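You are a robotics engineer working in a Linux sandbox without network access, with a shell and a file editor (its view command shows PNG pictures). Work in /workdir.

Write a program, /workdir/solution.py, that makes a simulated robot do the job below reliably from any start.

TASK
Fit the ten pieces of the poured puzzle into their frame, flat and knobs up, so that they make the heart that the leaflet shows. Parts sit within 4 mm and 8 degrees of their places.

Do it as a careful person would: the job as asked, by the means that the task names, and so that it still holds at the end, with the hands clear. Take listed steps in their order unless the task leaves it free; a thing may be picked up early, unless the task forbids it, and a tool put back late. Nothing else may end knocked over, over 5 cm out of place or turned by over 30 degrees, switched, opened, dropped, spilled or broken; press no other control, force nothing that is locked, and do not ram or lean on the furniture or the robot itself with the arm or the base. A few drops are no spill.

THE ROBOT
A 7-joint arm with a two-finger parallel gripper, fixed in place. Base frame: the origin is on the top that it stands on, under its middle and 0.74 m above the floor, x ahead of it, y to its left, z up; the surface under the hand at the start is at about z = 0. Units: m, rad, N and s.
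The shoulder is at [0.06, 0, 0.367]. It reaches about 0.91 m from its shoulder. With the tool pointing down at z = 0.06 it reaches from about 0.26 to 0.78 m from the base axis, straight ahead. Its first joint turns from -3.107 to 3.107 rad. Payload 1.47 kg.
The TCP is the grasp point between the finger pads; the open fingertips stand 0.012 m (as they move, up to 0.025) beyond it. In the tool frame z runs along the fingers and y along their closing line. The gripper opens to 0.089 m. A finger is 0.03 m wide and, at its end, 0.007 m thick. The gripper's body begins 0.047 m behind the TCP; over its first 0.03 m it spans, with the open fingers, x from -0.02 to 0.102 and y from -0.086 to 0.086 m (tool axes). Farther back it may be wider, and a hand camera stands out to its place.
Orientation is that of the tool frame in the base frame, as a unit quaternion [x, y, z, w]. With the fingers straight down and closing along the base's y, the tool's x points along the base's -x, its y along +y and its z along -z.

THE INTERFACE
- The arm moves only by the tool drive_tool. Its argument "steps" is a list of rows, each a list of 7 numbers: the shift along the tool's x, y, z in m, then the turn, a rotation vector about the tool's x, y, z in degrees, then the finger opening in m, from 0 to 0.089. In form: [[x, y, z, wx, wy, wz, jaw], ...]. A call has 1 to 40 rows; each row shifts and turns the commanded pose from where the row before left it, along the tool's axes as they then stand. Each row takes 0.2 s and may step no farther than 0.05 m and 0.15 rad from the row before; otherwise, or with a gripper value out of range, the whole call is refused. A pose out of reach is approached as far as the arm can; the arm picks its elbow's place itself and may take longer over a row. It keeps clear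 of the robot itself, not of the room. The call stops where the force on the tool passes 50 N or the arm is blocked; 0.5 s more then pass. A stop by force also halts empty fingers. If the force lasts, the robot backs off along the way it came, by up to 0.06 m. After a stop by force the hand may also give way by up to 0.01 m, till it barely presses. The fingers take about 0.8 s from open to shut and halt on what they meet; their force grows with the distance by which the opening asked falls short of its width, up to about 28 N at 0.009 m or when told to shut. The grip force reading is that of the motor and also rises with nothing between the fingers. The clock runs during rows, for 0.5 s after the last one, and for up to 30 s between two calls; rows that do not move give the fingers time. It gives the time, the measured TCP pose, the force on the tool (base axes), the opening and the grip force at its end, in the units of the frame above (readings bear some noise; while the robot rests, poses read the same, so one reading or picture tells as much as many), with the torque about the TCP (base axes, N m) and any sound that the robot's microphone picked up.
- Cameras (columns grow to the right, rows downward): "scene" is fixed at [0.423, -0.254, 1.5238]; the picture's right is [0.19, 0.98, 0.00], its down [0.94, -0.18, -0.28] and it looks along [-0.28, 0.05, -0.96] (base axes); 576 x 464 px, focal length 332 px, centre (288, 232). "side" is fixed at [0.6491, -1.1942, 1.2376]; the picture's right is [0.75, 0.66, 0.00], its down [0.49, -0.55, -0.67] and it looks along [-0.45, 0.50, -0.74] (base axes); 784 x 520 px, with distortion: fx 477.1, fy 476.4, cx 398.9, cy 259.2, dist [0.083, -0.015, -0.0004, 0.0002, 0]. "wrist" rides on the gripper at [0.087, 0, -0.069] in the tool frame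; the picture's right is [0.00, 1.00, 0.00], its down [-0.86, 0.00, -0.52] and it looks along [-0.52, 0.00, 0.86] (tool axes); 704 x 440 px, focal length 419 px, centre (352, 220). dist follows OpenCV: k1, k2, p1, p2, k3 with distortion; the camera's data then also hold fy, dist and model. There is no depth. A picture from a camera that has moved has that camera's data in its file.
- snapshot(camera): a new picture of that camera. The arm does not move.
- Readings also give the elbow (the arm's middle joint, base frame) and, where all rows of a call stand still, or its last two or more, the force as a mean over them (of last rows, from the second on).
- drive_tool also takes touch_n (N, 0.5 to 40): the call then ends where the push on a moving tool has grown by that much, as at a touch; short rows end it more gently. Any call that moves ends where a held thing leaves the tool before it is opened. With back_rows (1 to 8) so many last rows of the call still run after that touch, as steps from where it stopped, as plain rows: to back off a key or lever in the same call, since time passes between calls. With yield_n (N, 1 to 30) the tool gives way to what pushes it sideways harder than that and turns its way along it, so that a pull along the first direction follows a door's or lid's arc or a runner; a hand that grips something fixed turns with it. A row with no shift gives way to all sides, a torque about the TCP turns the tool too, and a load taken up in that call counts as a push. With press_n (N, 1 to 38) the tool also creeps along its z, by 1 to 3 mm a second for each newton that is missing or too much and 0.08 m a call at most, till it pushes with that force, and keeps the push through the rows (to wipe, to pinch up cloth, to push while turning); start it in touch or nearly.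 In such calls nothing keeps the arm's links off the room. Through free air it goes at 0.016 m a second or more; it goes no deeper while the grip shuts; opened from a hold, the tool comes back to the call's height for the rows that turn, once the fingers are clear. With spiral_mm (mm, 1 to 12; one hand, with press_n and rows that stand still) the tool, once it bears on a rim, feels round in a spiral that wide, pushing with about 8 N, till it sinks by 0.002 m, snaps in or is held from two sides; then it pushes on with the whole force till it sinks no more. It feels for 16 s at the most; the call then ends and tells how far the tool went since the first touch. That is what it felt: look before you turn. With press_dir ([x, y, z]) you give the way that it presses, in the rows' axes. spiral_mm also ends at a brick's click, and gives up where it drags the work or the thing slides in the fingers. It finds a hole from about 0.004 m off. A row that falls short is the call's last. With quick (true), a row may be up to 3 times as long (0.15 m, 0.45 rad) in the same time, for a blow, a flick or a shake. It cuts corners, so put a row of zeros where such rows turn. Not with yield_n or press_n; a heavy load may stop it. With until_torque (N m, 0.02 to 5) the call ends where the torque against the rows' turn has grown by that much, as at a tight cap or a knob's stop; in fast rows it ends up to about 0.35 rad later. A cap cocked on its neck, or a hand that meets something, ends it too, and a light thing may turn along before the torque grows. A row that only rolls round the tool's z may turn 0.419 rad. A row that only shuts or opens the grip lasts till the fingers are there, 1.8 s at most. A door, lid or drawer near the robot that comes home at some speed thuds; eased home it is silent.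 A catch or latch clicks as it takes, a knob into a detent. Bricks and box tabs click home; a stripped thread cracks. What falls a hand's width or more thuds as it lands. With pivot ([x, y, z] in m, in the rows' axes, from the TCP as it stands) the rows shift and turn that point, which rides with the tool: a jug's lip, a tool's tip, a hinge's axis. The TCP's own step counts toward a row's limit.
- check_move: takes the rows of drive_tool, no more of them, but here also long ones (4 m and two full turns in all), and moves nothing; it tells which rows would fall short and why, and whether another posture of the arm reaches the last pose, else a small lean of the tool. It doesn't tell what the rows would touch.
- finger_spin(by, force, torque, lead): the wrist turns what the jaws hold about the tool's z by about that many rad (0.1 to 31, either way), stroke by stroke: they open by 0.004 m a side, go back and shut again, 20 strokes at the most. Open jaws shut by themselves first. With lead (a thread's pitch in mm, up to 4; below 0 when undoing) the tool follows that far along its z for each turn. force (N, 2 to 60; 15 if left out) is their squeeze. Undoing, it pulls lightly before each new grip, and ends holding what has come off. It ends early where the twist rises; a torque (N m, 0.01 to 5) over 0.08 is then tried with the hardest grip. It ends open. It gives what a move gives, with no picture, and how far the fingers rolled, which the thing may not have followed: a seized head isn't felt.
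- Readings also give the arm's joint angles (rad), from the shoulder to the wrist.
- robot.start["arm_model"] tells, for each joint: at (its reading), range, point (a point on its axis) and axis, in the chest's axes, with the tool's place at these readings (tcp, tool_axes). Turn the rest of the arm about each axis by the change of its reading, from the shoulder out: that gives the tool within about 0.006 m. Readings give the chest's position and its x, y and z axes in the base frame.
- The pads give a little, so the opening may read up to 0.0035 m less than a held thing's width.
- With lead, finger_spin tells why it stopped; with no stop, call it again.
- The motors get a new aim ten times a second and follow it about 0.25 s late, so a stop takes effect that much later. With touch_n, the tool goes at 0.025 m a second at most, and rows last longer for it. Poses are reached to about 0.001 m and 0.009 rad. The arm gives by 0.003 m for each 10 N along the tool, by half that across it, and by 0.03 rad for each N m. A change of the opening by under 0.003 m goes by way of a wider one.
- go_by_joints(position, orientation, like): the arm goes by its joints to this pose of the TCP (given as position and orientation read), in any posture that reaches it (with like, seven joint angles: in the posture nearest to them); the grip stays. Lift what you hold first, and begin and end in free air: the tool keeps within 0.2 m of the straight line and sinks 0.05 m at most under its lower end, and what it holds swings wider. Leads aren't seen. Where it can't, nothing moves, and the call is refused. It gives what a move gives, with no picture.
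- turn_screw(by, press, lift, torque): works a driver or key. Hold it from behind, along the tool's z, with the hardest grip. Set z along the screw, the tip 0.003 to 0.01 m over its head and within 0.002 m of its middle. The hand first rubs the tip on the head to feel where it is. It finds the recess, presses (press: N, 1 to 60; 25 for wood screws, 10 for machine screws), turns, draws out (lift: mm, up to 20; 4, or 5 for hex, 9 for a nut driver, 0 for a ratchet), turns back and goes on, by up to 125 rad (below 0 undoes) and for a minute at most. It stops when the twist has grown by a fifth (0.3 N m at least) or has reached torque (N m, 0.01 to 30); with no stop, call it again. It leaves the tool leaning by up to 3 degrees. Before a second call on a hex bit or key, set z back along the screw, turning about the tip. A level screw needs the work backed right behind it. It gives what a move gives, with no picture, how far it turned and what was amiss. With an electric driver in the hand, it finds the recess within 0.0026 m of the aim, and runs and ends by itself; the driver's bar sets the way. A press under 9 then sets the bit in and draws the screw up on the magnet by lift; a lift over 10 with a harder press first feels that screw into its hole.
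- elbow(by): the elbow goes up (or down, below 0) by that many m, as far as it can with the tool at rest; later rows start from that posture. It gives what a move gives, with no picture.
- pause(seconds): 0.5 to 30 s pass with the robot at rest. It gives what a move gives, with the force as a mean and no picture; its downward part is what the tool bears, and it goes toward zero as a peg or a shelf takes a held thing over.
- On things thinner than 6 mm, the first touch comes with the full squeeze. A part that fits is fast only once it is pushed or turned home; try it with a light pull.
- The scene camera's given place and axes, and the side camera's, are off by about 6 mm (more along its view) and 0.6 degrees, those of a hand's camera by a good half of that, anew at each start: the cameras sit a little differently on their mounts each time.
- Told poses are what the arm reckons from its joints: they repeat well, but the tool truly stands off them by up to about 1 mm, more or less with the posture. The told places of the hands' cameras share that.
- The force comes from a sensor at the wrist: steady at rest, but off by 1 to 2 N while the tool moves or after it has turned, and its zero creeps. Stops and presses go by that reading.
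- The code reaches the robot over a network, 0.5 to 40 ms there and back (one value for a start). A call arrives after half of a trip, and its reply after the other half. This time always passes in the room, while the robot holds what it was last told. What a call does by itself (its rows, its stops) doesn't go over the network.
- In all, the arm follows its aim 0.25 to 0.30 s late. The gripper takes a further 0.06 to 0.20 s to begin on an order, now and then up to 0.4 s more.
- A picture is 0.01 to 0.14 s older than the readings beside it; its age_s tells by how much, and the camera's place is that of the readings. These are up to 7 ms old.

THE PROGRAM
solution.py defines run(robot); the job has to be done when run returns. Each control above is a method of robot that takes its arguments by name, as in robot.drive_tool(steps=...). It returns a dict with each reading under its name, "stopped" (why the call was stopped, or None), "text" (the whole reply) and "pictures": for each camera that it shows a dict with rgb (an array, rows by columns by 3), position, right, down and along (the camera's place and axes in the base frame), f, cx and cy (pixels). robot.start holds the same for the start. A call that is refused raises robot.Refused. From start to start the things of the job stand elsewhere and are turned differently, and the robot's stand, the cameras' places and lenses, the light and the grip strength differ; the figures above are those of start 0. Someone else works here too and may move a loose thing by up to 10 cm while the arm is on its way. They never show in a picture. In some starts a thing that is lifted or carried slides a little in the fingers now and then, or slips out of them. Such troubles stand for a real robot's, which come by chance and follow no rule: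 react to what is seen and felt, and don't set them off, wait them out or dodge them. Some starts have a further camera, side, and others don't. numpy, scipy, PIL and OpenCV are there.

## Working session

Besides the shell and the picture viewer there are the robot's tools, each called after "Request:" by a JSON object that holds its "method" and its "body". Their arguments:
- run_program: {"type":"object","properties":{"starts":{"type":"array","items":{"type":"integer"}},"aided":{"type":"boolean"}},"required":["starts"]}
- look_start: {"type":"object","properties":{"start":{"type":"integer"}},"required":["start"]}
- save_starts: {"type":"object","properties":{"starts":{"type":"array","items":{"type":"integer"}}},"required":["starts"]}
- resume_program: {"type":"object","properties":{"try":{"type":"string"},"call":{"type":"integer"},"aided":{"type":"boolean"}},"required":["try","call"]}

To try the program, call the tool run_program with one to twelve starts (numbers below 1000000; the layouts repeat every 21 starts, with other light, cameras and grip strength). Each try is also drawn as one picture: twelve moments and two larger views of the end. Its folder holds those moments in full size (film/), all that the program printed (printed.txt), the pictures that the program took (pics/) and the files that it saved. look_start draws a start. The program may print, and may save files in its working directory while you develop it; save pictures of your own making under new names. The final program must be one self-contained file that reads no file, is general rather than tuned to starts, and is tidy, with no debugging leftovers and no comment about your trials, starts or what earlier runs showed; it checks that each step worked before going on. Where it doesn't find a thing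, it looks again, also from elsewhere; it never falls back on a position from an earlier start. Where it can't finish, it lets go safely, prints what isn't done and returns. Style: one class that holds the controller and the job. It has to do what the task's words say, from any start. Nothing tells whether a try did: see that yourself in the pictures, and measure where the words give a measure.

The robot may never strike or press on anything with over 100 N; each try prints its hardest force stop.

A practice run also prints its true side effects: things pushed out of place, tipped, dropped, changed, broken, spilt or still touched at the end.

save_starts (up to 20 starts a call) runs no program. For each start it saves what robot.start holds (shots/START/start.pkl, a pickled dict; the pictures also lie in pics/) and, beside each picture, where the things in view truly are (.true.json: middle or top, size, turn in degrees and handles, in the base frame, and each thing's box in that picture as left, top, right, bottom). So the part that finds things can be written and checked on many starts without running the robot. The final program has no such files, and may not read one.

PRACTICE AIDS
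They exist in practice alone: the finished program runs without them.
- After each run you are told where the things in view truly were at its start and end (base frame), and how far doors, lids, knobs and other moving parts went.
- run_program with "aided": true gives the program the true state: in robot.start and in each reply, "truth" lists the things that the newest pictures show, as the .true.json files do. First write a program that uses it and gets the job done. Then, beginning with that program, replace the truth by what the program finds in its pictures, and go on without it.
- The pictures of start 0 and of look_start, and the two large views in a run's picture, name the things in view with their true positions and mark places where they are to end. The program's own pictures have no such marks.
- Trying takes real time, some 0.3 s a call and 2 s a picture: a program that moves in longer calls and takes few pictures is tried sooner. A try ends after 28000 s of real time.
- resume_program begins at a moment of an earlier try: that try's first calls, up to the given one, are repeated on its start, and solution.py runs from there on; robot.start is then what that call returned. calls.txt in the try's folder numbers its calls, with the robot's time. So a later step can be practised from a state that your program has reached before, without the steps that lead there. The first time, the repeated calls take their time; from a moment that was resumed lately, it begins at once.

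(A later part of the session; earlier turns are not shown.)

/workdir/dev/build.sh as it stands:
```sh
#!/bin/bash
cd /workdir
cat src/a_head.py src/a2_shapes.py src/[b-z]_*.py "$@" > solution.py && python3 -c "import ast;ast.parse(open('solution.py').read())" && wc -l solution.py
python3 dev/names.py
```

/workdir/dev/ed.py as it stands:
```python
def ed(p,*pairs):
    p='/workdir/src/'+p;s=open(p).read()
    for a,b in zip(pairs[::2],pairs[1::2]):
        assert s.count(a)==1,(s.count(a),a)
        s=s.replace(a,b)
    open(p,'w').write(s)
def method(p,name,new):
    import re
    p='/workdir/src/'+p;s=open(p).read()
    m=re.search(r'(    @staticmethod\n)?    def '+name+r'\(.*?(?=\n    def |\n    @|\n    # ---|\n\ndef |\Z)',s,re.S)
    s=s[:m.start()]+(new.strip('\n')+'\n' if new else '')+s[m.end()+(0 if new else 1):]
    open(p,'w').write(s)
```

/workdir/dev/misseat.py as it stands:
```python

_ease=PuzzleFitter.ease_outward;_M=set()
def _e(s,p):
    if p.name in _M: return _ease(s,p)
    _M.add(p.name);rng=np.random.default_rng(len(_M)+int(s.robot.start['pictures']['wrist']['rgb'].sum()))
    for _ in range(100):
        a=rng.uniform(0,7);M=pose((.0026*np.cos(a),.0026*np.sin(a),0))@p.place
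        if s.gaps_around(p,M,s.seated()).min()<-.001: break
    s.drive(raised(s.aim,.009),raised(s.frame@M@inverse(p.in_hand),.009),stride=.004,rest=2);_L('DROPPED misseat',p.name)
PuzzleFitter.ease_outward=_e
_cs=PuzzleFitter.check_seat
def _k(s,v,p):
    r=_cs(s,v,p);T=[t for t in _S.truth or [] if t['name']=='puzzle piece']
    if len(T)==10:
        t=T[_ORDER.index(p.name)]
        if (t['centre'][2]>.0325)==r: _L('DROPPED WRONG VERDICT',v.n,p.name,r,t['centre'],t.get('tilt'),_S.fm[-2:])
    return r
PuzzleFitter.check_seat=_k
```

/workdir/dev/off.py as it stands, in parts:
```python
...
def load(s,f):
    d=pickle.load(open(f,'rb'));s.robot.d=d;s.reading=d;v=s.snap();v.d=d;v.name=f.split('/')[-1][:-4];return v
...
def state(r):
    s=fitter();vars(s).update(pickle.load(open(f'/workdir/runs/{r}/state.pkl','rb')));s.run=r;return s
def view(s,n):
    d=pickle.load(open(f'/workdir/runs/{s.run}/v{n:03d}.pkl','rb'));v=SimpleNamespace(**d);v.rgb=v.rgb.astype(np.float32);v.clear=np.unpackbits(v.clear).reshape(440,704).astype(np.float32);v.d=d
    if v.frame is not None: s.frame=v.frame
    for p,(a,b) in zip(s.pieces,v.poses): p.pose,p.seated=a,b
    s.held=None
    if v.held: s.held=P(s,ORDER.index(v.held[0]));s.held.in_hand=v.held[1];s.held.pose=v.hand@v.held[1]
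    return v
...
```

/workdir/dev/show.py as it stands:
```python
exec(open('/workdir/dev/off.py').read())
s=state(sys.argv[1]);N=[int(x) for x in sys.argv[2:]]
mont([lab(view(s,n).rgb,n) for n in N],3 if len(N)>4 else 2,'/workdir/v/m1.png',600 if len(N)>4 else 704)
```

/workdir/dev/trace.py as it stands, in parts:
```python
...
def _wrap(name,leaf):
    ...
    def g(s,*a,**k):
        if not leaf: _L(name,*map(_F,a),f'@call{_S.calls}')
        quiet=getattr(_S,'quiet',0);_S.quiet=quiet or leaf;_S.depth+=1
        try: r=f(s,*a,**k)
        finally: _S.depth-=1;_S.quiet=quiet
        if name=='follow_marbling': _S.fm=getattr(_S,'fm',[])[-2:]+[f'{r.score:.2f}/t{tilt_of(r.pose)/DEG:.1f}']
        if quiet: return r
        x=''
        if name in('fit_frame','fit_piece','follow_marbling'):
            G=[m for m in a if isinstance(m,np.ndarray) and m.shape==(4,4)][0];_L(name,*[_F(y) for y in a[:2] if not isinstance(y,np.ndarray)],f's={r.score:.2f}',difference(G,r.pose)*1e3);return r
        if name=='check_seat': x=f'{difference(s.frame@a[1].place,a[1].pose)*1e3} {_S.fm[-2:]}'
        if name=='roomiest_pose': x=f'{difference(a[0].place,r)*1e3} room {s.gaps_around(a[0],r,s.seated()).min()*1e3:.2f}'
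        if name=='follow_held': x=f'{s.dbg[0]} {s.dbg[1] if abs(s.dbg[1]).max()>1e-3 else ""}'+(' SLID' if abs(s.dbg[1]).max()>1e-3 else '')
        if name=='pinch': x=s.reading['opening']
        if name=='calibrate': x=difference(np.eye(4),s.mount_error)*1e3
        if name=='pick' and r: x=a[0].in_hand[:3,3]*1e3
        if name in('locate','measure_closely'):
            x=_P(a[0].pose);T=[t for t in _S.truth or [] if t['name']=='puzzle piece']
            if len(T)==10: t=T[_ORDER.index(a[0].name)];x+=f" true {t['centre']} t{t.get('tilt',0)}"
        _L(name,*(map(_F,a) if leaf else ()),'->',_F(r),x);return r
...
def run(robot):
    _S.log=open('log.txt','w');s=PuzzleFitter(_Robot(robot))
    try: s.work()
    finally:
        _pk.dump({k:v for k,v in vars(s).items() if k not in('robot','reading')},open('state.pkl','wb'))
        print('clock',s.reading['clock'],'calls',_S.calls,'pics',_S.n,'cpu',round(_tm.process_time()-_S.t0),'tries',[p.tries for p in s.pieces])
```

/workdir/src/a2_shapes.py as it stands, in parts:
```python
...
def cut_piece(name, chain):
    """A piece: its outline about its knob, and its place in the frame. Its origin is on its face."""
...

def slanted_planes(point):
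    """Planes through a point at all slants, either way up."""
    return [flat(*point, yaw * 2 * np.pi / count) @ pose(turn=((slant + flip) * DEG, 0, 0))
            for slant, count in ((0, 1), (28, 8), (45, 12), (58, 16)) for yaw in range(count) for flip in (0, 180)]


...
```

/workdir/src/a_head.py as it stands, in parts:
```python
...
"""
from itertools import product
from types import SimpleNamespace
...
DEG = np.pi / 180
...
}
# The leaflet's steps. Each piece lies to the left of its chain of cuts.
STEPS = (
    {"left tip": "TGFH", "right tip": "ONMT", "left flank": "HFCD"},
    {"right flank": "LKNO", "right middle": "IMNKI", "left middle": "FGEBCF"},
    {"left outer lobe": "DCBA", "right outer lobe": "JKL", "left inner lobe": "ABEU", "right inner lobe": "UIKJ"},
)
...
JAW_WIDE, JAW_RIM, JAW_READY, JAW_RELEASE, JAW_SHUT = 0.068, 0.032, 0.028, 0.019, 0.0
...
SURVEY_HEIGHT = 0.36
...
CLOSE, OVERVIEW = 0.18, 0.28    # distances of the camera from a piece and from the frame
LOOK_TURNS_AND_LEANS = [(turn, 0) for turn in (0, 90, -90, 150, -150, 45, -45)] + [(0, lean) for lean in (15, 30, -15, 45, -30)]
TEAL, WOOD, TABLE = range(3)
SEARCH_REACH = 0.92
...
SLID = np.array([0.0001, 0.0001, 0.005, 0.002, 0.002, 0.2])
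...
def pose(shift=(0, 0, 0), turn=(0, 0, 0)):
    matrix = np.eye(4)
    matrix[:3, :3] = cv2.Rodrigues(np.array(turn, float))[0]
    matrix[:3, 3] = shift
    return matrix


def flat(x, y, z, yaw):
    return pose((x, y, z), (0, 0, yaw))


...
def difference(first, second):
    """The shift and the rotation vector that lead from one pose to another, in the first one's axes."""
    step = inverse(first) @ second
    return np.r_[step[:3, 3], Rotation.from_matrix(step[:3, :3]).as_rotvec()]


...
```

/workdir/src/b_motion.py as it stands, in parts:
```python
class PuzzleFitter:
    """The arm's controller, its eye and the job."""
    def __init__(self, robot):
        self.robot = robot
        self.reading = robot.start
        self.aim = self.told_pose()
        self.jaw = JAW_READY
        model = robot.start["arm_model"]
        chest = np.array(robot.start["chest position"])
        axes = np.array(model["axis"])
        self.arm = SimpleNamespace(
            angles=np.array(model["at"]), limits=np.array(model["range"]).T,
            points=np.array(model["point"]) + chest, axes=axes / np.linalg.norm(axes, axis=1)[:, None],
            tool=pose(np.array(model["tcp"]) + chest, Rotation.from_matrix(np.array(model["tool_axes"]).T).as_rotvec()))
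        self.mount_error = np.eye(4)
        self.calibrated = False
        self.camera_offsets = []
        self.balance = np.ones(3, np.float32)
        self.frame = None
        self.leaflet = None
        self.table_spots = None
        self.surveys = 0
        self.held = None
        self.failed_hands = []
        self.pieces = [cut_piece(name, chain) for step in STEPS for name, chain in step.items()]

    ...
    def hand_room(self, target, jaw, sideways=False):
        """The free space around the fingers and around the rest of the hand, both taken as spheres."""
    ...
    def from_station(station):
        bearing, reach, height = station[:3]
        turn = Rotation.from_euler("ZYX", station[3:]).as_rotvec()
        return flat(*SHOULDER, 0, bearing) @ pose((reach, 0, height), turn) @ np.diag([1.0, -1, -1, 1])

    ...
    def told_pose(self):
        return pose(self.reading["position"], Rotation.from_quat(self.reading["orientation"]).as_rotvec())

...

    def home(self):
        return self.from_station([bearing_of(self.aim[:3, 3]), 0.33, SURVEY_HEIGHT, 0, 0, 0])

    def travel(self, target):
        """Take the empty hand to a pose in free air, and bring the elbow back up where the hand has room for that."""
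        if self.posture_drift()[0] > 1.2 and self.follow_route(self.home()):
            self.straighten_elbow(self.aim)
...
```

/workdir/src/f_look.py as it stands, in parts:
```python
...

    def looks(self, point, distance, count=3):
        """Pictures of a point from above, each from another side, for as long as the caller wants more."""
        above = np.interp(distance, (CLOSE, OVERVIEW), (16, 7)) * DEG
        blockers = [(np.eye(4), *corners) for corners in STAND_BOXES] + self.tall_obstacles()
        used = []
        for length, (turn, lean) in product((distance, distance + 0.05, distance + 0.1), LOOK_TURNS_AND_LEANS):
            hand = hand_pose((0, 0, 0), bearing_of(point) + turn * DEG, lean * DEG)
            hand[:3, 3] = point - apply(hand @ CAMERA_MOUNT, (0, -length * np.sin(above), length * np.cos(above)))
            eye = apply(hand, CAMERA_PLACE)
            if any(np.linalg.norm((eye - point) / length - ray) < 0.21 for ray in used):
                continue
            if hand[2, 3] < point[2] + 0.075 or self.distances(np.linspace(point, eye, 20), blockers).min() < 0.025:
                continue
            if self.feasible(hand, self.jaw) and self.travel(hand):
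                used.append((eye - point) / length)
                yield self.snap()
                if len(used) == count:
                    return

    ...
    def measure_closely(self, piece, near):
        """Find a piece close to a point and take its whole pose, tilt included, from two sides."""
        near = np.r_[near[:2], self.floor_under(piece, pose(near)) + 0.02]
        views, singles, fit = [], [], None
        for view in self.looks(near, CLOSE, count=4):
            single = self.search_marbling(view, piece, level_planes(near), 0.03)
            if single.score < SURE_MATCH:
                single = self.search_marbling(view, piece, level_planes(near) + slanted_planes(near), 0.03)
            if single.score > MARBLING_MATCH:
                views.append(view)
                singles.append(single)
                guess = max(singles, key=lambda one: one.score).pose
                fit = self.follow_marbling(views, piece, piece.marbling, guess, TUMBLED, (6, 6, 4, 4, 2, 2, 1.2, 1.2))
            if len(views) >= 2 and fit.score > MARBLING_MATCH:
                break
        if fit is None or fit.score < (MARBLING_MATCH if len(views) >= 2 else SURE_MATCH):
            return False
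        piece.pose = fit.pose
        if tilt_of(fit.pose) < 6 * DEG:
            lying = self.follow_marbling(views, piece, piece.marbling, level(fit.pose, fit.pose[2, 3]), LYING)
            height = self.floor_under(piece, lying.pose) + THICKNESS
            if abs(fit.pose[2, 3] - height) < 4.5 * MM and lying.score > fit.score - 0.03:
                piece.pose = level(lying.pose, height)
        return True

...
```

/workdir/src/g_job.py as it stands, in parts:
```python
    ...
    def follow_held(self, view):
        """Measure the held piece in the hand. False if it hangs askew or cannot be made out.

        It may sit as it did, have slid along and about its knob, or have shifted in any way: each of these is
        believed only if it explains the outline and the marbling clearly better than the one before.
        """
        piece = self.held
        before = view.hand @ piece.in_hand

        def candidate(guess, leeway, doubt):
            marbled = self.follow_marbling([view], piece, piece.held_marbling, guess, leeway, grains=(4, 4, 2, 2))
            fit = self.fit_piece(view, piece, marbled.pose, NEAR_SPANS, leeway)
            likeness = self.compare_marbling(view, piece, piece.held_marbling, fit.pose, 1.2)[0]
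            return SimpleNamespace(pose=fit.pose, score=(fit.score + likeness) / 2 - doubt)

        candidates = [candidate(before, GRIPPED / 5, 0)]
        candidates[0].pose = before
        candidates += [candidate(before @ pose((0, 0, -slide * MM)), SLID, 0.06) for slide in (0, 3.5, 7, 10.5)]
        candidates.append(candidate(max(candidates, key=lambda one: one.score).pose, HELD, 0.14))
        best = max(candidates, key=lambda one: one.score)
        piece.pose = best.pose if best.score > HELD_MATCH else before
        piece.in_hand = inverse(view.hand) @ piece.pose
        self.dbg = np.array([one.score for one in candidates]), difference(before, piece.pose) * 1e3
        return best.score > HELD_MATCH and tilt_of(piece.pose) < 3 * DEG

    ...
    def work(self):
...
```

```bash
cd /workdir && sed -n 572,624p runs/020_start5/log.txt | cut -c1-170; sed -n 958,987p runs/020_start5/log.txt | cut -c1-170
```

```text
    DROPPED left outer lobe (283.2 291.1 95.0 y28.2 t0.1)
  insert -> False 
advance -> False 
locate <p0> @call451
  search_marbling #131 <p0> [(283.2 291.1 8.0 y0.0 t0.0) (283.2 291.1 31.0 y0.0 t0.0)..3] 0.1500 -> (395.0 293.2 11.3 y-127.3 t10.1)s=0.33 
  search_marbling #132 <p0> [(283.2 291.1 8.0 y0.0 t0.0) (283.2 291.1 31.0 y0.0 t0.0)..3] 0.1500 -> (441.2 339.5 37.4 y-8.1 t4.6)s=0.32 
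  search_marbling #133 <p0> [(283.2 291.1 8.0 y0.0 t0.0) (283.2 291.1 31.0 y0.0 t0.0)..3] 0.1500 -> (336.5 325.8 27.5 y72.2 t14.2)s=0.37 
  visit_spots [#131 #132..3] @call459
    name_piece #134 [232.14 253.76   8.  ] -> [<p9>(246.5 262.8 8.0 y-31.9 t0.0)s=0.38 <p1>(245.6 262.7 8.0 y-64.4 t0.0)s=0.34..12] 
    name_piece #135 [232.14 253.76   8.  ] -> [<p1>(252.9 260.5 8.0 y148.3 t0.0)s=0.15 <p3>(251.3 265.1 8.0 y-134.0 t0.0)s=-0.00..12] 
    name_piece #136 [232.14 253.76   8.  ] -> [<p3>(257.2 259.4 8.0 y-136.7 t0.0)s=0.00 <p6>(258.2 260.9 8.0 y-91.9 t0.0)s=-0.00..12] 
    measure_closely <p0> [232.14 253.76   8.  ] @call465
      search_marbling #137 <p0> [(232.1 253.8 8.0 y0.0 t0.0) (232.1 253.8 31.0 y0.0 t0.0)..3] 0.0300 -> (242.8 266.6 8.0 y-4.7 t13.5)s=0.12 
      search_marbling #137 <p0> [(232.1 253.8 8.0 y0.0 t0.0) (232.1 253.8 31.0 y0.0 t0.0)..77] 0.0300 -> (238.7 258.0 31.4 y-31.0 t60.1)s=0.25 
      search_marbling #138 <p0> [(232.1 253.8 8.0 y0.0 t0.0) (232.1 253.8 31.0 y0.0 t0.0)..3] 0.0300 -> (239.9 250.7 6.4 y-143.8 t6.7)s=0.12 
      search_marbling #138 <p0> [(232.1 253.8 8.0 y0.0 t0.0) (232.1 253.8 31.0 y0.0 t0.0)..77] 0.0300 -> (237.8 277.1 11.1 y50.8 t121.8)s=0.28 
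      search_marbling #139 <p0> [(232.1 253.8 8.0 y0.0 t0.0) (232.1 253.8 31.0 y0.0 t0.0)..3] 0.0300 -> (252.0 270.5 36.9 y-109.1 t12.6)s=0.13 
      search_marbling #139 <p0> [(232.1 253.8 8.0 y0.0 t0.0) (232.1 253.8 31.0 y0.0 t0.0)..77] 0.0300 -> (240.7 282.7 18.4 y63.0 t124.0)s=0.24 
      search_marbling #140 <p0> [(232.1 253.8 8.0 y0.0 t0.0) (232.1 253.8 31.0 y0.0 t0.0)..3] 0.0300 -> (241.2 267.6 2.3 y-149.0 t12.4)s=0.17 
      search_marbling #140 <p0> [(232.1 253.8 8.0 y0.0 t0.0) (232.1 253.8 31.0 y0.0 t0.0)..77] 0.0300 -> (244.5 251.9 -6.1 y144.5 t124.6)s=0.51 
      follow_marbling [#140] <p0> s=0.50 [ 0.19 -0.26 -0.1  -1.33 -0.68 -8.61]
    measure_closely -> False None true [0.249, 0.265, 0.02] t90
  visit_spots -> None 
  measure_closely <p0> [283.17 291.13  94.97] @call475
    search_marbling #141 <p0> [(283.2 291.1 8.0 y0.0 t0.0) (283.2 291.1 31.0 y0.0 t0.0)..3] 0.0300 -> (252.0 263.2 26.3 y95.9 t6.6)s=0.27 
    search_marbling #141 <p0> [(283.2 291.1 8.0 y0.0 t0.0) (283.2 291.1 31.0 y0.0 t0.0)..77] 0.0300 -> (252.0 263.2 26.3 y95.9 t6.6)s=0.27 
    search_marbling #142 <p0> [(283.2 291.1 8.0 y0.0 t0.0) (283.2 291.1 31.0 y0.0 t0.0)..3] 0.0300 -> (311.5 307.9 33.3 y108.6 t13.0)s=0.20 
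    search_marbling #142 <p0> [(283.2 291.1 8.0 y0.0 t0.0) (283.2 291.1 31.0 y0.0 t0.0)..77] 0.0300 -> (306.2 310.3 36.6 y88.5 t59.3)s=0.25 
    search_marbling #143 <p0> [(283.2 291.1 8.0 y0.0 t0.0) (283.2 291.1 31.0 y0.0 t0.0)..3] 0.0300 -> (313.1 304.1 44.7 y103.6 t15.2)s=0.23 
    search_marbling #143 <p0> [(283.2 291.1 8.0 y0.0 t0.0) (283.2 291.1 31.0 y0.0 t0.0)..77] 0.0300 -> (311.1 307.1 36.0 y94.3 t42.6)s=0.25 
    search_marbling #144 <p0> [(283.2 291.1 8.0 y0.0 t0.0) (283.2 291.1 31.0 y0.0 t0.0)..3] 0.0300 -> (310.5 310.7 28.7 y98.6 t17.5)s=0.16 
    search_marbling #144 <p0> [(283.2 291.1 8.0 y0.0 t0.0) (283.2 291.1 31.0 y0.0 t0.0)..77] 0.0300 -> (305.0 304.9 39.6 y96.7 t56.4)s=0.22 
  measure_closely -> False None true [0.249, 0.265, 0.02] t90
  DRIFT LEFT 2.61 sway 231 room 6 z 0.36
  ELBOW drift 2.45 sway 204 room 46 z 0.36 took 3.9
  visit_spots [#145 #146..11] @call514
    name_piece #156 [252.33 250.67   8.  ] -> [<p1>(244.8 257.0 8.0 y156.7 t0.0)s=0.24 <p9>(245.2 256.9 8.0 y-156.3 t0.0)s=0.20..12] 
    DRIFT LEFT 0.28 sway 1 room 62 z 0.11
    name_piece #157 [252.33 250.67   8.  ] -> [<p2>(231.2 275.4 8.1 y51.2 t0.0)s=0.22 <p3>(226.1 276.3 8.0 y40.9 t0.0)s=0.16..12] 
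    name_piece #158 [252.33 250.67   8.  ] -> [<p3>(247.9 265.6 8.0 y-134.8 t0.0)s=0.00 <p1>(238.4 263.8 8.0 y148.6 t0.0)s=-0.00..12] 
    measure_closely <p0> [252.33 250.67   8.  ] @call521
      search_marbling #159 <p0> [(252.3 250.7 8.0 y0.0 t0.0) (252.3 250.7 31.0 y0.0 t0.0)..3] 0.0300 -> (256.7 255.9 9.3 y68.6 t13.2)s=0.17 
      search_marbling #159 <p0> [(252.3 250.7 8.0 y0.0 t0.0) (252.3 250.7 31.0 y0.0 t0.0)..77] 0.0300 -> (225.2 254.6 -6.3 y-32.9 t55.4)s=0.27 
      search_marbling #160 <p0> [(252.3 250.7 8.0 y0.0 t0.0) (252.3 250.7 31.0 y0.0 t0.0)..3] 0.0300 -> (230.0 252.6 6.9 y-160.7 t14.6)s=0.10 
      search_marbling #160 <p0> [(252.3 250.7 8.0 y0.0 t0.0) (252.3 250.7 31.0 y0.0 t0.0)..77] 0.0300 -> (231.1 257.8 11.5 y-162.4 t62.0)s=0.19 
      search_marbling #161 <p0> [(252.3 250.7 8.0 y0.0 t0.0) (252.3 250.7 31.0 y0.0 t0.0)..3] 0.0300 -> (263.8 253.1 8.9 y147.6 t17.7)s=0.12 
      search_marbling #161 <p0> [(252.3 250.7 8.0 y0.0 t0.0) (252.3 250.7 31.0 y0.0 t0.0)..77] 0.0300 -> (249.1 252.0 20.5 y-17.3 t59.7)s=0.15 
      search_marbling #162 <p0> [(252.3 250.7 8.0 y0.0 t0.0) (252.3 250.7 31.0 y0.0 t0.0)..3] 0.0300 -> (249.1 266.3 8.6 y-83.9 t12.6)s=0.16 
      search_marbling #162 <p0> [(252.3 250.7 8.0 y0.0 t0.0) (252.3 250.7 31.0 y0.0 t0.0)..77] 0.0300 -> (234.8 247.5 24.5 y154.4 t123.0)s=0.36 
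    measure_closely -> False None true [0.249, 0.265, 0.02] t90
  visit_spots -> None 
locate -> None None true [0.249, 0.265, 0.02] t90
inspect @call530
locate <p0> @call759
  visit_spots [#241 #242..11] @call788
    name_piece #252 [253.74 250.65   8.  ] -> [<p2>(250.8 250.8 8.0 y-125.5 t0.0)s=0.37 <p6>(251.6 251.5 8.0 y-80.5 t0.0)s=0.28..12] 
    name_piece #253 [253.74 250.65   8.  ] -> [<p6>(269.4 249.2 8.0 y43.1 t0.0)s=0.36 <p6>(264.9 252.3 8.0 y-94.6 t0.0)s=0.35..12] 
    name_piece #254 [253.74 250.65   8.  ] -> [<p3>(256.4 255.6 8.0 y-135.5 t0.0)s=0.38 <p1>(260.1 252.5 8.0 y134.2 t0.0)s=0.25..12] 
    measure_closely <p0> [253.74 250.65   8.  ] @call794
      search_marbling #255 <p0> [(253.7 250.6 8.0 y0.0 t0.0) (253.7 250.6 31.0 y0.0 t0.0)..3] 0.0300 -> (283.0 240.5 10.9 y-30.6 t10.6)s=0.19 
      search_marbling #255 <p0> [(253.7 250.6 8.0 y0.0 t0.0) (253.7 250.6 31.0 y0.0 t0.0)..77] 0.0300 -> (226.3 255.7 -2.2 y-33.1 t55.5)s=0.27 
      DRIFT LEFT 0.37 sway 1 room 73 z 0.12
      search_marbling #256 <p0> [(253.7 250.6 8.0 y0.0 t0.0) (253.7 250.6 31.0 y0.0 t0.0)..3] 0.0300 -> (271.4 229.4 16.4 y124.5 t14.0)s=0.14 
      search_marbling #256 <p0> [(253.7 250.6 8.0 y0.0 t0.0) (253.7 250.6 31.0 y0.0 t0.0)..77] 0.0300 -> (275.0 234.2 1.9 y-139.5 t120.4)s=0.23 
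      search_marbling #257 <p0> [(253.7 250.6 8.0 y0.0 t0.0) (253.7 250.6 31.0 y0.0 t0.0)..3] 0.0300 -> (254.4 251.8 14.7 y169.2 t13.3)s=0.15 
      search_marbling #257 <p0> [(253.7 250.6 8.0 y0.0 t0.0) (253.7 250.6 31.0 y0.0 t0.0)..77] 0.0300 -> (262.1 253.1 33.7 y134.5 t56.7)s=0.26 
      search_marbling #258 <p0> [(253.7 250.6 8.0 y0.0 t0.0) (253.7 250.6 31.0 y0.0 t0.0)..3] 0.0300 -> (273.8 241.9 7.6 y-51.3 t7.8)s=0.17 
      search_marbling #258 <p0> [(253.7 250.6 8.0 y0.0 t0.0) (253.7 250.6 31.0 y0.0 t0.0)..77] 0.0300 -> (233.0 246.9 30.8 y151.5 t121.6)s=0.33 
    measure_closely -> False None true [0.248, 0.264, 0.02] t90
    measure_closely <p9> [253.74 250.65   8.  ] @call803
      search_marbling #259 <p9> [(253.7 250.6 8.0 y0.0 t0.0) (253.7 250.6 31.0 y0.0 t0.0)..3] 0.0300 -> (262.7 222.2 10.4 y-74.3 t18.4)s=0.24 
      search_marbling #259 <p9> [(253.7 250.6 8.0 y0.0 t0.0) (253.7 250.6 31.0 y0.0 t0.0)..77] 0.0300 -> (237.2 258.5 0.8 y76.9 t144.7)s=0.27 
      search_marbling #260 <p9> [(253.7 250.6 8.0 y0.0 t0.0) (253.7 250.6 31.0 y0.0 t0.0)..3] 0.0300 -> (261.2 240.6 38.0 y-46.8 t6.6)s=0.16 
      search_marbling #260 <p9> [(253.7 250.6 8.0 y0.0 t0.0) (253.7 250.6 31.0 y0.0 t0.0)..77] 0.0300 -> (279.4 227.2 4.1 y-89.4 t47.4)s=0.27 
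      DRIFT LEFT 0.26 sway 1 room 69 z 0.12
      search_marbling #261 <p9> [(253.7 250.6 8.0 y0.0 t0.0) (253.7 250.6 31.0 y0.0 t0.0)..3] 0.0300 -> (257.5 238.4 5.8 y-87.5 t10.1)s=0.21 
      search_marbling #261 <p9> [(253.7 250.6 8.0 y0.0 t0.0) (253.7 250.6 31.0 y0.0 t0.0)..77] 0.0300 -> (253.7 241.8 7.9 y124.6 t127.1)s=0.24 
      search_marbling #262 <p9> [(253.7 250.6 8.0 y0.0 t0.0) (253.7 250.6 31.0 y0.0 t0.0)..3] 0.0300 -> (248.7 268.6 3.7 y-168.8 t7.1)s=0.25 
      search_marbling #262 <p9> [(253.7 250.6 8.0 y0.0 t0.0) (253.7 250.6 31.0 y0.0 t0.0)..77] 0.0300 -> (272.7 233.5 18.1 y-71.4 t47.1)s=0.36 
    measure_closely -> False None true [0.269, 0.232, 0.023] t90
  visit_spots -> None 
locate -> None None true [0.248, 0.264, 0.02] t90
inspect @call813
```

```bash
cd /workdir && python3 dev/show.py 020_start5 137 139 140 255 257 258
```

```text
(no output)
```

View /workdir/v/m1.png

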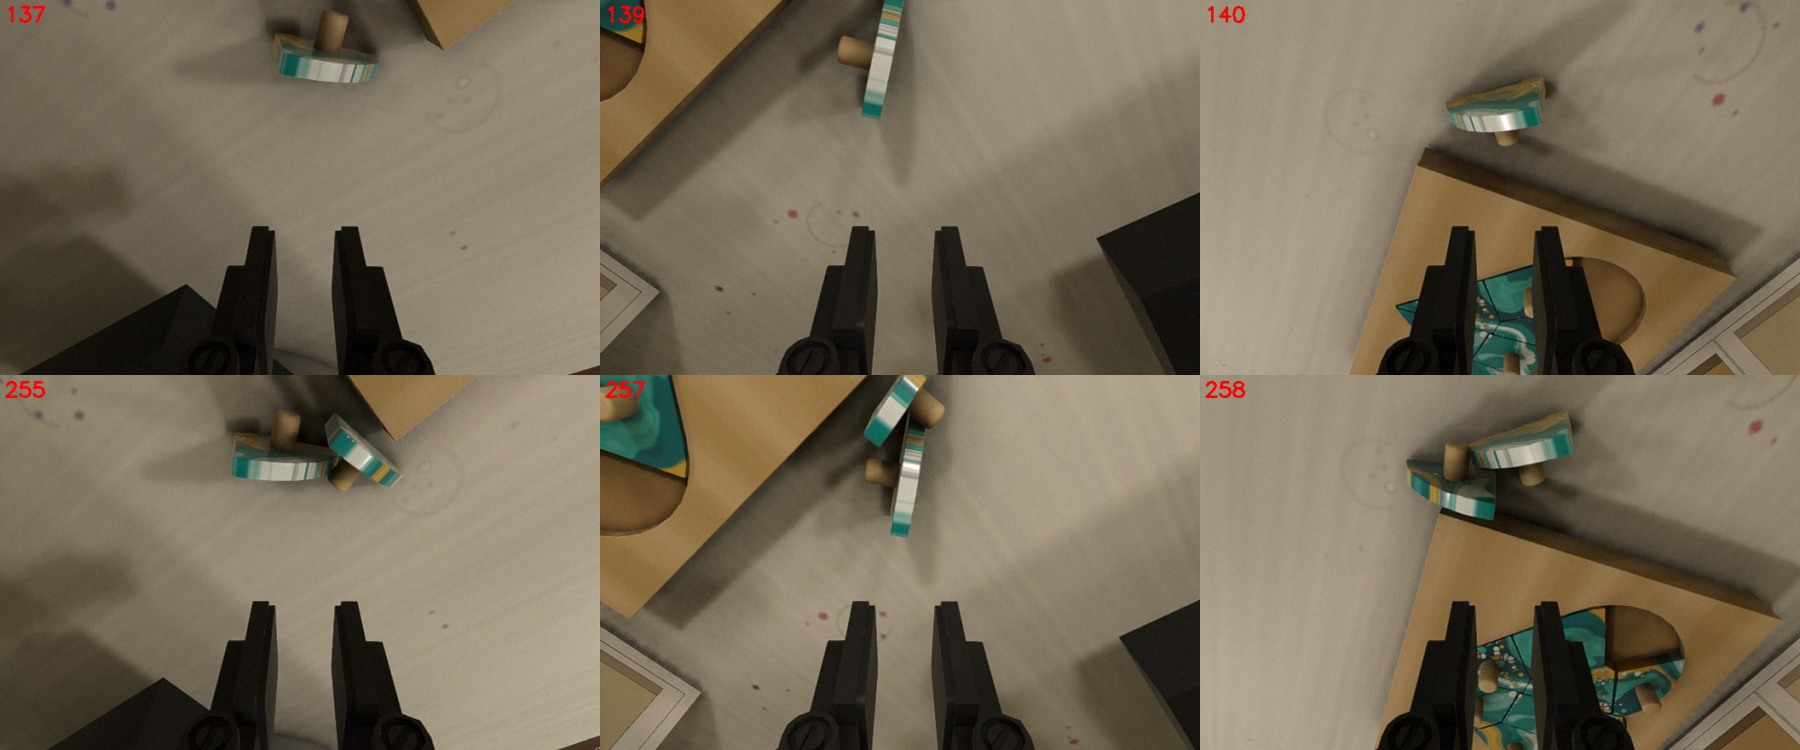

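```bash
cd /workdir && cp -r src src_bak20 && cat > /tmp/e.py <<'EOF'
exec(open('/workdir/dev/ed.py').read())
ed('a_head.py',
'''LOOK_TURNS_AND_LEANS = [(turn, 0) for turn in (0, 90, -90, 150, -150, 45, -45)] + [(0, lean) for lean in (15, 30, -15, 45, -30)]
''',
'''# How the hand is held for a look: its turn and its lean, in degrees.
FROM_ABOVE = [*product((0, 90, -90, 150, -150, 45, -45), (0,)), *product((0,), (15, 30, -15, 45, -30))]
FROM_ASIDE = [(0, -30), (80, -30), (-80, -30), (0, 55), (140, -30), (-140, -30)]
''')
ed('a2_shapes.py',
'''def slanted_planes(point):
    """Planes through a point at all slants, either way up."""
    return [flat(*point, yaw * 2 * np.pi / count) @ pose(turn=((slant + flip) * DEG, 0, 0))
            for slant, count in ((0, 1), (28, 8), (45, 12), (58, 16)) for yaw in range(count) for flip in (0, 180)]
''',
'''def slanted_planes(view, point):
    """Planes through a point at all slants, either way up, but for those that the view shows edge on."""
    planes = [flat(*point, yaw * 2 * np.pi / count) @ pose(turn=(tilt * DEG, 0, 0))
              for slant, count in ((0, 1), (28, 8), (45, 12), (58, 16), (74, 16), (90, 24))
              for yaw in range(count) for tilt in {slant, 180 - slant}]
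    ray = view.camera[:3, 3] - point
    return [plane for plane in planes if abs(plane[:3, 2] @ ray) > 0.35 * np.linalg.norm(ray)]
''')
ed('f_look.py',
'''    def looks(self, point, distance, count=3):
        """Pictures of a point from above, each from another side, for as long as the caller wants more."""''',
'''    def looks(self, point, distance, count=3, stances=FROM_ABOVE):
        """Pictures of a point, each from another side, for as long as the caller wants more."""''',
'LOOK_TURNS_AND_LEANS','stances',
'''        for view in self.looks(near, CLOSE, count=4):
''','''        for view in chain(self.looks(near, CLOSE, 4), self.looks(near, CLOSE, 6, FROM_ASIDE)):
''',
'slanted_planes(near)','slanted_planes(view, near)')
ed('a_head.py','from itertools import product','from itertools import chain, product',
"left of its chain of cuts","left of its run of cuts")
s=open('/workdir/src/a2_shapes.py').read().replace('chain','cuts');open('/workdir/src/a2_shapes.py','w').write(s)
ed('b_motion.py','cut_piece(name, chain) for step in STEPS for name, chain in','cut_piece(name, cuts) for step in STEPS for name, cuts in')
method('b_motion.py','home','''
    def home(self):
        """A pose high over the table with room all round the hand."""
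        homes = [self.from_station([bearing * DEG, 0.33, SURVEY_HEIGHT, 0, 0, 0]) for bearing in (0, -30, 30, -60, 60)]
        return max(homes, key=lambda one: min(0.2, *self.hand_room(one, self.jaw)))
''')
ed('g_job.py','''        self.dbg = np.array([one.score for one in candidates]), difference(before, piece.pose) * 1e3
''','')
s=open('/workdir/dev/trace.py').read()
s=s.replace("""x=f'{s.dbg[0]} {s.dbg[1] if abs(s.dbg[1]).max()>1e-3 else ""}'+(' SLID' if abs(s.dbg[1]).max()>1e-3 else '')""","""d=difference(ih,s.held.in_hand)*1e3;x=f'{d} SLID' if abs(d).max()>1e-3 else ''""")
s=s.replace("        quiet=getattr(_S,'quiet',0)","        ih=s.held and s.held.in_hand\n        quiet=getattr(_S,'quiet',0)")
s=s.replace("    try: s.work()","    if '_before' in globals(): _before(s)\n    try: s.work()")
open('/workdir/dev/trace.py','w').write(s)
EOF
python3 /tmp/e.py; grep -n "chain" src/*.py | cut -c1-140
sed -n 752,762p runs/020_start5/calls.txt | cut -c1-160
cat > dev/resume.py <<'EOF'

_init0=PuzzleFitter.__init__
def _i(s,robot):
    s.robot=robot;s.reading=robot.start
    vars(s).update(_pk.load(open('/workdir/runs/020_start5/state.pkl','rb')))
    s.aim=s.told_pose();s.jaw=JAW_READY
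    for p in s.pieces: p.tries=0
PuzzleFitter.__init__=_i
PuzzleFitter.explore=lambda s:None
EOF
dev/build.sh dev/trace.py dev/resume.py
```

```text
src/a_head.py:10:from itertools import chain, product
src/b_motion.py:30:    def joint_chain(self, angles):
src/b_motion.py:48:            tool, points, axes = self.joint_chain(angles)
src/b_motion.py:114:        points = self.joint_chain(angles)[1]
src/b_motion.py:233:        tools = [self.joint_chain(angles)[0] for angles in np.linspace(wanted, self.reading["joint angles"], 7)]
src/f_look.py:160:        for view in chain(self.looks(near, CLOSE, 4), self.looks(near, CLOSE, 6, FROM_ASIDE)):
752 1821.0 s drive_tool
753 1823.0 s drive_tool
754 1824.2 s drive_tool
755 1825.5 s drive_tool
756 1827.0 s drive_tool
757 1829.0 s drive_tool
758 1830.2 s go_by_joints
759 1830.2 s snapshot
760 1834.9 s drive_tool
761 1836.1 s go_by_joints
762 1836.1 s snapshot
1640 solution.py
UNDEFINED _before run
```

Request:
{"method": "resume_program", "body": {"try": "020_start5", "call": 758, "aided": true}}

```text
start 5: the program ran to its end; ended at 2456 s after 195 calls; force stops 0; side effects: none; picture: runs/021_start5/film.png
truly, at the start (base frame, m): puzzle frame middle [0.394, 0.343, 0.013], turned 3.0 degrees; puzzle piece middle [0.742, 0.402, 0.012], turned -13.0 degrees; puzzle piece middle [0.568, 0.346, 0.012], turned -147.0 degrees; puzzle piece middle [0.265, 0.142, 0.012], turned 42.0 degrees; puzzle piece middle [0.208, 0.401, 0.012], turned -80.0 degrees; puzzle piece middle [0.407, 0.165, 0.012], turned -113.0 degrees; puzzle piece middle [0.089, 0.356, 0.012], turned 135.0 degrees; puzzle piece middle [0.741, 0.142, 0.012], turned 6.0 degrees; puzzle piece middle [0.624, 0.259, 0.012], turned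 98.0 degrees; puzzle piece middle [0.094, 0.492, 0.012], turned -163.0 degrees; puzzle piece middle [0.658, 0.408, 0.012], turned 86.0 degrees
truly, at the end (base frame, m): puzzle frame middle [0.394, 0.343, 0.013], turned 3.0 degrees; puzzle piece middle [0.328, 0.372, 0.032], turned 3.0 degrees; puzzle piece middle [0.358, 0.395, 0.032], turned 3.0 degrees; puzzle piece middle [0.371, 0.356, 0.032], turned 4.0 degrees; puzzle piece middle [0.374, 0.288, 0.032], turned 3.0 degrees; puzzle piece middle [0.345, 0.329, 0.032], turned 3.0 degrees; puzzle piece middle [0.415, 0.349, 0.032], turned 4.0 degrees; puzzle piece middle [0.423, 0.289, 0.032], turned 4.0 degrees; puzzle piece middle [0.415, 0.394, 0.032], turned 3.0 degrees; puzzle piece middle [0.457, 0.34, 0.032], turned 3.0 degrees; puzzle piece middle [0.458, 0.393, 0.032], turned 4.0 degrees
All ten pieces lie in their places.
clock 2456.0 calls 195 pics 64 cpu 297 tries [0, 0, 0, 0, 0, 0, 3, 3, 0, 0]
```

```bash
cd /workdir && grep -v "check_seat\|fit_frame\|\.\.3\] 0.03" runs/021_start5/log.txt | sed 's/\[(.*\.\.\([0-9]*\)\] 0.0/[\1] 0.0/' | cut -c1-150 | head -130
```

```text
locate <p0> @call3
  visit_spots [#0 #1..11] @call32
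    name_piece #11 [260.14 243.55   8.  ] -> [<p2>(248.3 252.6 8.0 y-130.3 t0.0)s=0.31 <p6>(248.9 254.1 8.0 y-82.7 t0.0)s=0.18..12] 
    name_piece #12 [260.14 243.55   8.  ] -> [<p2>(274.7 243.7 8.1 y8.2 t0.0)s=0.33 <p8>(271.0 251.8 8.0 y42.0 t0.0)s=0.25..12] 
    name_piece #13 [260.14 243.55   8.  ] -> [<p1>(260.2 246.8 8.0 y-54.7 t0.0)s=0.22 <p1>(265.6 249.4 8.0 y132.6 t0.0)s=0.22..12] 
    measure_closely <p0> [260.14 243.55   8.  ] @call38
      search_marbling #14 <p0> [81] 0.0300 -> (269.7 232.3 17.5 y-30.8 t44.5)s=0.24 
      DRIFT LEFT 0.32 sway 1 room 73 z 0.12
      search_marbling #15 <p0> [83] 0.0300 -> (282.9 234.1 -5.5 y-78.2 t49.8)s=0.25 
      search_marbling #16 <p0> [81] 0.0300 -> (253.1 264.5 -8.3 y112.7 t103.7)s=0.31 
      search_marbling #17 <p0> [85] 0.0300 -> (246.7 262.6 -0.7 y144.4 t104.6)s=0.25 
      search_marbling #18 <p0> [85] 0.0300 -> (245.9 258.1 18.8 y130.0 t89.8)s=0.74 
      follow_marbling [#18] <p0> s=0.74 [-0.04 -0.09 -0.06  0.08 -0.99  0.72]
      search_marbling #19 <p0> [85] 0.0300 -> (283.7 226.9 -3.2 y-149.5 t153.7)s=0.27 
      search_marbling #20 <p0> [83] 0.0300 -> (254.9 237.8 7.4 y-35.4 t60.4)s=0.31 
      search_marbling #21 <p0> [85] 0.0300 -> (247.3 258.7 20.5 y131.6 t90.0)s=0.92 
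      follow_marbling [#18 #21] <p0> s=0.83 [ 0.13 -0.17  0.17  4.04  0.21 -2.17]
    measure_closely -> True (247.4 258.8 20.3 y131.6 t90.2) true [0.248, 0.264, 0.02] t90
  visit_spots -> None 
locate -> None (247.4 258.8 20.3 y131.6 t90.2) true [0.248, 0.264, 0.02] t90
inspect @call57
  in_the_way <p3> -> None 
  in_the_way <p6> -> None 
  in_the_way <p4> -> None 
  in_the_way <p8> -> None 
  in_the_way <p5> -> None 
  in_the_way <p2> -> None 
  in_the_way <p1> -> None 
  in_the_way <p7> -> None 
inspect -> None 
in_the_way <p0> -> None 
advance <p0> @call59
  turn_over <p0> @call59
    pinch (246.4 254.2 84.2 y131.5 t177.5) (245.5 255.1 54.2 y131.5 t177.5) @call60
    pinch -> True 0.0079
    park <generator object PuzzleFitter.parking_poses at 0x7fcb22fb5a80> @call64
        STOP call67 stopped in row 7: the force on the tool changed by as much as was asked; the commanded pose now lies on the row's line, as far alo
      lower (198.8 273.1 44.5 y58.4 t140.0) -> -0.0005 
    park -> True 
  turn_over -> None 
advance -> False 
locate <p0> @call69
  search_marbling #23 <p0> [(220.0 260.0 8.0 y0.0 t0.0) (220.0 260.0 31.0 y0.0 t0.0)..3] 0.1500 -> (208.0 266.7 7.9 y28.5 t0.7)s=0.91 
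  measure_closely <p0> [207.97 266.71   7.89] @call72
    follow_marbling [#24] <p0> s=0.98 [-0.01 -0.01 -0.05  0.03  0.84  0.01]
    follow_marbling [#24 #25] <p0> s=0.96 [ -0.13  -0.24   0.06 -22.38  -2.66   0.5 ]
    follow_marbling [#24 #25] <p0> s=0.96 [ 0.   -0.01 -0.01 -1.    0.27  0.59]
  measure_closely -> True (208.1 266.8 8.0 y28.6 t0.0) true [0.211, 0.27, 0.012] t0
locate -> None (208.1 266.8 8.0 y28.6 t0.0) true [0.211, 0.27, 0.012] t0
inspect @call76
  in_the_way <p3> -> None 
  in_the_way <p6> -> None 
  in_the_way <p4> -> None 
  in_the_way <p8> -> None 
  in_the_way <p5> -> None 
  in_the_way <p2> -> None 
  in_the_way <p1> -> None 
  in_the_way <p7> -> None 
inspect -> None 
in_the_way <p0> -> None 
advance <p0> @call79
  pick <p0> (0.0 0.0 27.0 y75.0 t180.0) @call79
    follow_marbling [#27] <p0> s=0.96 [ 0.16 -0.44  0.21  0.2   0.32  0.74]
    fit_piece #27 <p0> s=0.92 [ 0.05 -0.16 -0.43  0.2   0.23 -1.59]
    pinch (208.6 266.3 53.8 y103.5 t180.0) (208.6 266.3 34.8 y103.5 t180.0) @call82
    pinch -> True 0.0121
    fit_piece #28 <p0> s=0.83 [-0.15  0.3  -0.04  0.05 -0.04  0.65]
  pick -> True [ 0.38 -0.23 27.29]
  insert @call87
    follow_held #29 -> True 
    roomiest_pose <p0> 0.0025 -> (-68.0 32.7 2.0 y-0.2 t0.0) [-0.38  0.29  0.    0.    0.   -2.69] room 0.78
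    hover (-68.0 32.7 2.0 y-0.2 t0.0) @call89
      follow_held #30 -> True 
      follow_held #31 -> True 
    hover -> True 
      STOP call94 stopped in row 8: the force on the tool changed by as much as was asked; the commanded pose now lies on the row's line, as far along
    lower (324.5 370.8 54.3 y78.2 t179.9) -> 0.0007 
    roomiest_pose <p0> 0.0008 0.0018 -> (-67.7 32.5 2.0 y-0.2 t0.0) [-0.04  0.1   0.    0.    0.   -3.44] room 0.79
  insert -> True 
advance -> True 
inspect @call97
  in_the_way <p3> -> None 
  in_the_way <p6> -> None 
  in_the_way <p4> -> None 
  in_the_way <p8> -> None 
  in_the_way <p5> -> None 
  in_the_way <p2> -> None 
  in_the_way <p0> -> None 
  in_the_way <p1> -> None 
  in_the_way <p7> -> None 
inspect -> None 
locate <p9> @call100
  visit_spots [#33 #34..11] @call128
    name_piece #44 [268.24 238.06   8.  ] -> [<p9>(272.9 233.4 8.0 y-28.2 t0.0)s=0.28 <p1>(273.5 234.6 8.0 y-66.7 t0.0)s=0.00..12] 
    DRIFT LEFT 0.23 sway 2 room 61 z 0.11
    name_piece #45 [268.24 238.06   8.  ] -> [<p3>(280.9 239.0 8.0 y156.1 t0.0)s=0.20 <p9>(278.4 235.4 8.0 y-23.7 t0.0)s=0.07..12] 
    name_piece #46 [268.24 238.06   8.  ] -> [<p2>(291.4 217.6 8.0 y-137.2 t0.0)s=0.28 <p3>(292.6 213.4 8.0 y-153.9 t0.0)s=0.28..12] 
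    measure_closely <p9> [268.24 238.06   8.  ] @call135
      search_marbling #47 <p9> [83] 0.0300 -> (264.9 218.4 -20.2 y-64.8 t106.5)s=0.39 
      DRIFT LEFT 0.22 sway 1 room 73 z 0.12
      search_marbling #48 <p9> [83] 0.0300 -> (275.9 228.6 13.9 y-76.9 t57.0)s=0.30 
      search_marbling #49 <p9> [81] 0.0300 -> (266.5 234.1 9.2 y-67.0 t57.3)s=0.41 
      search_marbling #50 <p9> [85] 0.0300 -> (271.9 229.8 18.6 y-67.1 t86.7)s=0.55 
      follow_marbling [#50] <p9> s=0.67 [  0.57  -2.23  -1.17  41.12 -47.2   45.48]
      search_marbling #51 <p9> [85] 0.0300 -> (266.8 219.4 10.8 y-59.9 t85.2)s=0.64 
      follow_marbling [#50 #51] <p9> s=0.31 [  0.31  -0.47   0.63 -21.92  28.01   9.5 ]
      search_marbling #52 <p9> [85] 0.0300 -> (269.3 237.1 10.3 y64.4 t138.8)s=0.21 
      search_marbling #53 <p9> [83] 0.0300 -> (271.6 230.4 18.7 y-69.8 t89.5)s=0.75 
      follow_marbling [#50 #51..3] <p9> s=0.65 [ 0.94  0.83 -0.41 -6.1   3.54  3.29]
    measure_closely -> True (272.2 229.8 19.7 y-69.6 t89.1) true [0.269, 0.228, 0.023] t90
  visit_spots -> None 
locate -> None (272.2 229.8 19.7 y-69.6 t89.1) true [0.269, 0.228, 0.023] t90
inspect @call153
  in_the_way <p3> -> None 
  in_the_way <p6> -> None 
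  in_the_way <p4> -> None 
  in_the_way <p8> -> None 
  in_the_way <p5> -> None 
  in_the_way <p2> -> None 
  in_the_way <p0> -> None 
  in_the_way <p1> -> None 
  in_the_way <p7> -> None 
inspect -> None 
in_the_way <p9> -> None 
advance <p9> @call155
  turn_over <p9> @call155
    pinch (279.1 225.4 83.3 y110.1 t174.1) (277.7 228.1 53.4 y110.1 t174.1) @call157
    pinch -> True 0.0079
    park <generator object PuzzleFitter.parking_poses at 0x7fcb22fb5a80> @call161
        STOP call164 stopped in row 6: the force on the tool changed by as much as was asked; the commanded pose now lies on the row's line, as far al
```

```bash
cd /workdir && dev/build.sh dev/trace.py dev/misseat.py; ls runs/021_start5 | grep -v "^v"
```

```text
1649 solution.py
UNDEFINED _before run
calls.txt
film
film.png
log.txt
pics
printed.txt
solution.py
state.pkl
```

Request:
{"method": "run_program", "body": {"starts": [3,9,14], "aided": true}}

```text
start 3: the program ran to its end; ended at 1132 s after 629 calls; force stops 0; side effects: none; picture: runs/022_start3/film.png
truly, at the start (base frame, m): puzzle frame middle [0.393, -0.053, 0.013], turned -48.0 degrees; puzzle piece middle [0.458, -0.243, 0.012], turned 138.0 degrees; puzzle piece middle [0.602, -0.156, 0.012], turned -60.0 degrees; puzzle piece middle [0.219, -0.136, 0.012], turned -133.0 degrees; puzzle piece middle [0.276, 0.063, 0.012], turned 137.0 degrees; puzzle piece middle [0.24, 0.136, 0.012], turned -134.0 degrees; puzzle piece middle [0.278, 0.253, 0.012], turned 12.0 degrees; puzzle piece middle [0.415, -0.38, 0.012], turned -29.0 degrees; puzzle piece middle [0.319, -0.346, 0.012], turned 16.0 degrees; puzzle piece middle [0.204, 0.006, 0.012], turned 19.0 degrees; puzzle piece middle [0.626, -0.297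, 0.012], turned -85.0 degrees; puzzle leaflet middle [0.578, 0.1, 0.133], turned -45.0 degrees
truly, at the end (base frame, m): puzzle frame middle [0.393, -0.053, 0.013], turned -48.0 degrees; puzzle piece middle [0.374, 0.018, 0.032], turned -48.0 degrees; puzzle piece middle [0.411, 0.007, 0.032], turned -48.0 degrees; puzzle piece middle [0.391, -0.027, 0.032], turned -48.0 degrees; puzzle piece middle [0.337, -0.073, 0.032], turned -48.0 degrees; puzzle piece middle [0.352, -0.024, 0.032], turned -48.0 degrees; puzzle piece middle [0.41, -0.067, 0.032], turned -48.0 degrees; puzzle piece middle [0.37, -0.109, 0.032], turned -48.0 degrees; puzzle piece middle [0.447, -0.038, 0.032], turned -48.0 degrees; puzzle piece middle [0.43, -0.104, 0.032], turned -48.0 degrees; puzzle piece middle [0.471, -0.073, 0.036], turned -48.0 degrees; puzzle leaflet middle [0.578, 0.1, 0.133], turned -45.0 degrees
All ten pieces lie in their places.
clock 1131.9 calls 629 pics 196 cpu 192 tries [3, 1, 3, 2, 3, 2, 4, 1, 3, 3]

start 9: the program ran to its end; ended at 1019 s after 566 calls; force stops 0; side effects: none; picture: runs/022_start9/film.png
truly, at the start (base frame, m): puzzle frame middle [0.408, 0.35, 0.013], turned 6.0 degrees; puzzle piece middle [0.689, 0.122, 0.012], turned -138.0 degrees; puzzle piece middle [0.474, 0.146, 0.012], turned 152.0 degrees; puzzle piece middle [0.352, 0.158, 0.012], turned -153.0 degrees; puzzle piece middle [0.077, 0.434, 0.012], turned -157.0 degrees; puzzle piece middle [0.215, 0.248, 0.012], turned -33.0 degrees; puzzle piece middle [0.119, 0.334, 0.012], turned -151.0 degrees; puzzle piece middle [0.595, 0.398, 0.012], turned -171.0 degrees; puzzle piece middle [0.749, 0.403, 0.012], turned -86.0 degrees; puzzle piece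 middle [0.001, 0.324, 0.012], turned -57.0 degrees; puzzle piece middle [0.633, 0.236, 0.012], turned -24.0 degrees; puzzle leaflet middle [0.481, 0.597, 0.133], turned -1.0 degrees
truly, at the end (base frame, m): puzzle frame middle [0.408, 0.35, 0.013], turned 6.0 degrees; puzzle piece middle [0.339, 0.376, 0.032], turned 6.0 degrees; puzzle piece middle [0.37, 0.399, 0.032], turned 8.0 degrees; puzzle piece middle [0.384, 0.361, 0.032], turned 6.0 degrees; puzzle piece middle [0.39, 0.294, 0.032], turned 6.0 degrees; puzzle piece middle [0.359, 0.333, 0.032], turned 6.0 degrees; puzzle piece middle [0.427, 0.356, 0.032], turned 6.0 degrees; puzzle piece middle [0.44, 0.299, 0.032], turned 6.0 degrees; puzzle piece middle [0.426, 0.403, 0.032], turned 6.0 degrees; puzzle piece middle [0.469, 0.351, 0.032], turned 7.0 degrees; puzzle piece middle [0.469, 0.402, 0.036], turned 5.0 degrees
All ten pieces lie in their places.
clock 1018.9 calls 566 pics 167 cpu 134 tries [3, 3, 3, 1, 1, 3, 3, 1, 1, 4]

start 14: the program ran to its end; ended at 1176 s after 673 calls; force stops 0; side effects: none; picture: runs/022_start14/film.png
truly, at the start (base frame, m): puzzle frame middle [0.444, -0.037, 0.013], turned -47.0 degrees; puzzle piece middle [0.766, -0.204, 0.012], turned 149.0 degrees; puzzle piece middle [0.673, -0.231, 0.012], turned 150.0 degrees; puzzle piece middle [0.324, -0.176, 0.012], turned -143.0 degrees; puzzle piece middle [0.386, 0.144, 0.012], turned 118.0 degrees; puzzle piece middle [0.31, 0.078, 0.012], turned -69.0 degrees; puzzle piece middle [0.219, 0.237, 0.012], turned 91.0 degrees; puzzle piece middle [0.598, -0.136, 0.012], turned -76.0 degrees; puzzle piece middle [0.399, -0.301, 0.012], turned 142.0 degrees; puzzle piece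 middle [0.185, -0.06, 0.012], turned -1.0 degrees; puzzle piece middle [0.588, -0.373, 0.012], turned 115.0 degrees; puzzle leaflet middle [0.628, 0.134, 0.133], turned -45.0 degrees
truly, at the end (base frame, m): puzzle frame middle [0.444, -0.037, 0.013], turned -47.0 degrees; puzzle piece middle [0.425, 0.033, 0.032], turned -47.0 degrees; puzzle piece middle [0.461, 0.024, 0.032], turned -47.0 degrees; puzzle piece middle [0.439, -0.011, 0.032], turned -46.0 degrees; puzzle piece middle [0.389, -0.058, 0.032], turned -47.0 degrees; puzzle piece middle [0.402, -0.009, 0.032], turned -46.0 degrees; puzzle piece middle [0.462, -0.05, 0.032], turned -46.0 degrees; puzzle piece middle [0.422, -0.093, 0.032], turned -47.0 degrees; puzzle piece middle [0.499, -0.019, 0.032], turned -47.0 degrees; puzzle piece middle [0.484, -0.086, 0.032], turned -46.0 degrees; puzzle piece middle [0.524, -0.053, 0.037], turned -47.0 degrees; puzzle leaflet middle [0.628, 0.134, 0.133], turned -45.0 degrees
All ten pieces lie in their places.
clock 1176.2 calls 673 pics 212 cpu 184 tries [5, 3, 4, 2, 3, 3, 3, 1, 3, 1]
```

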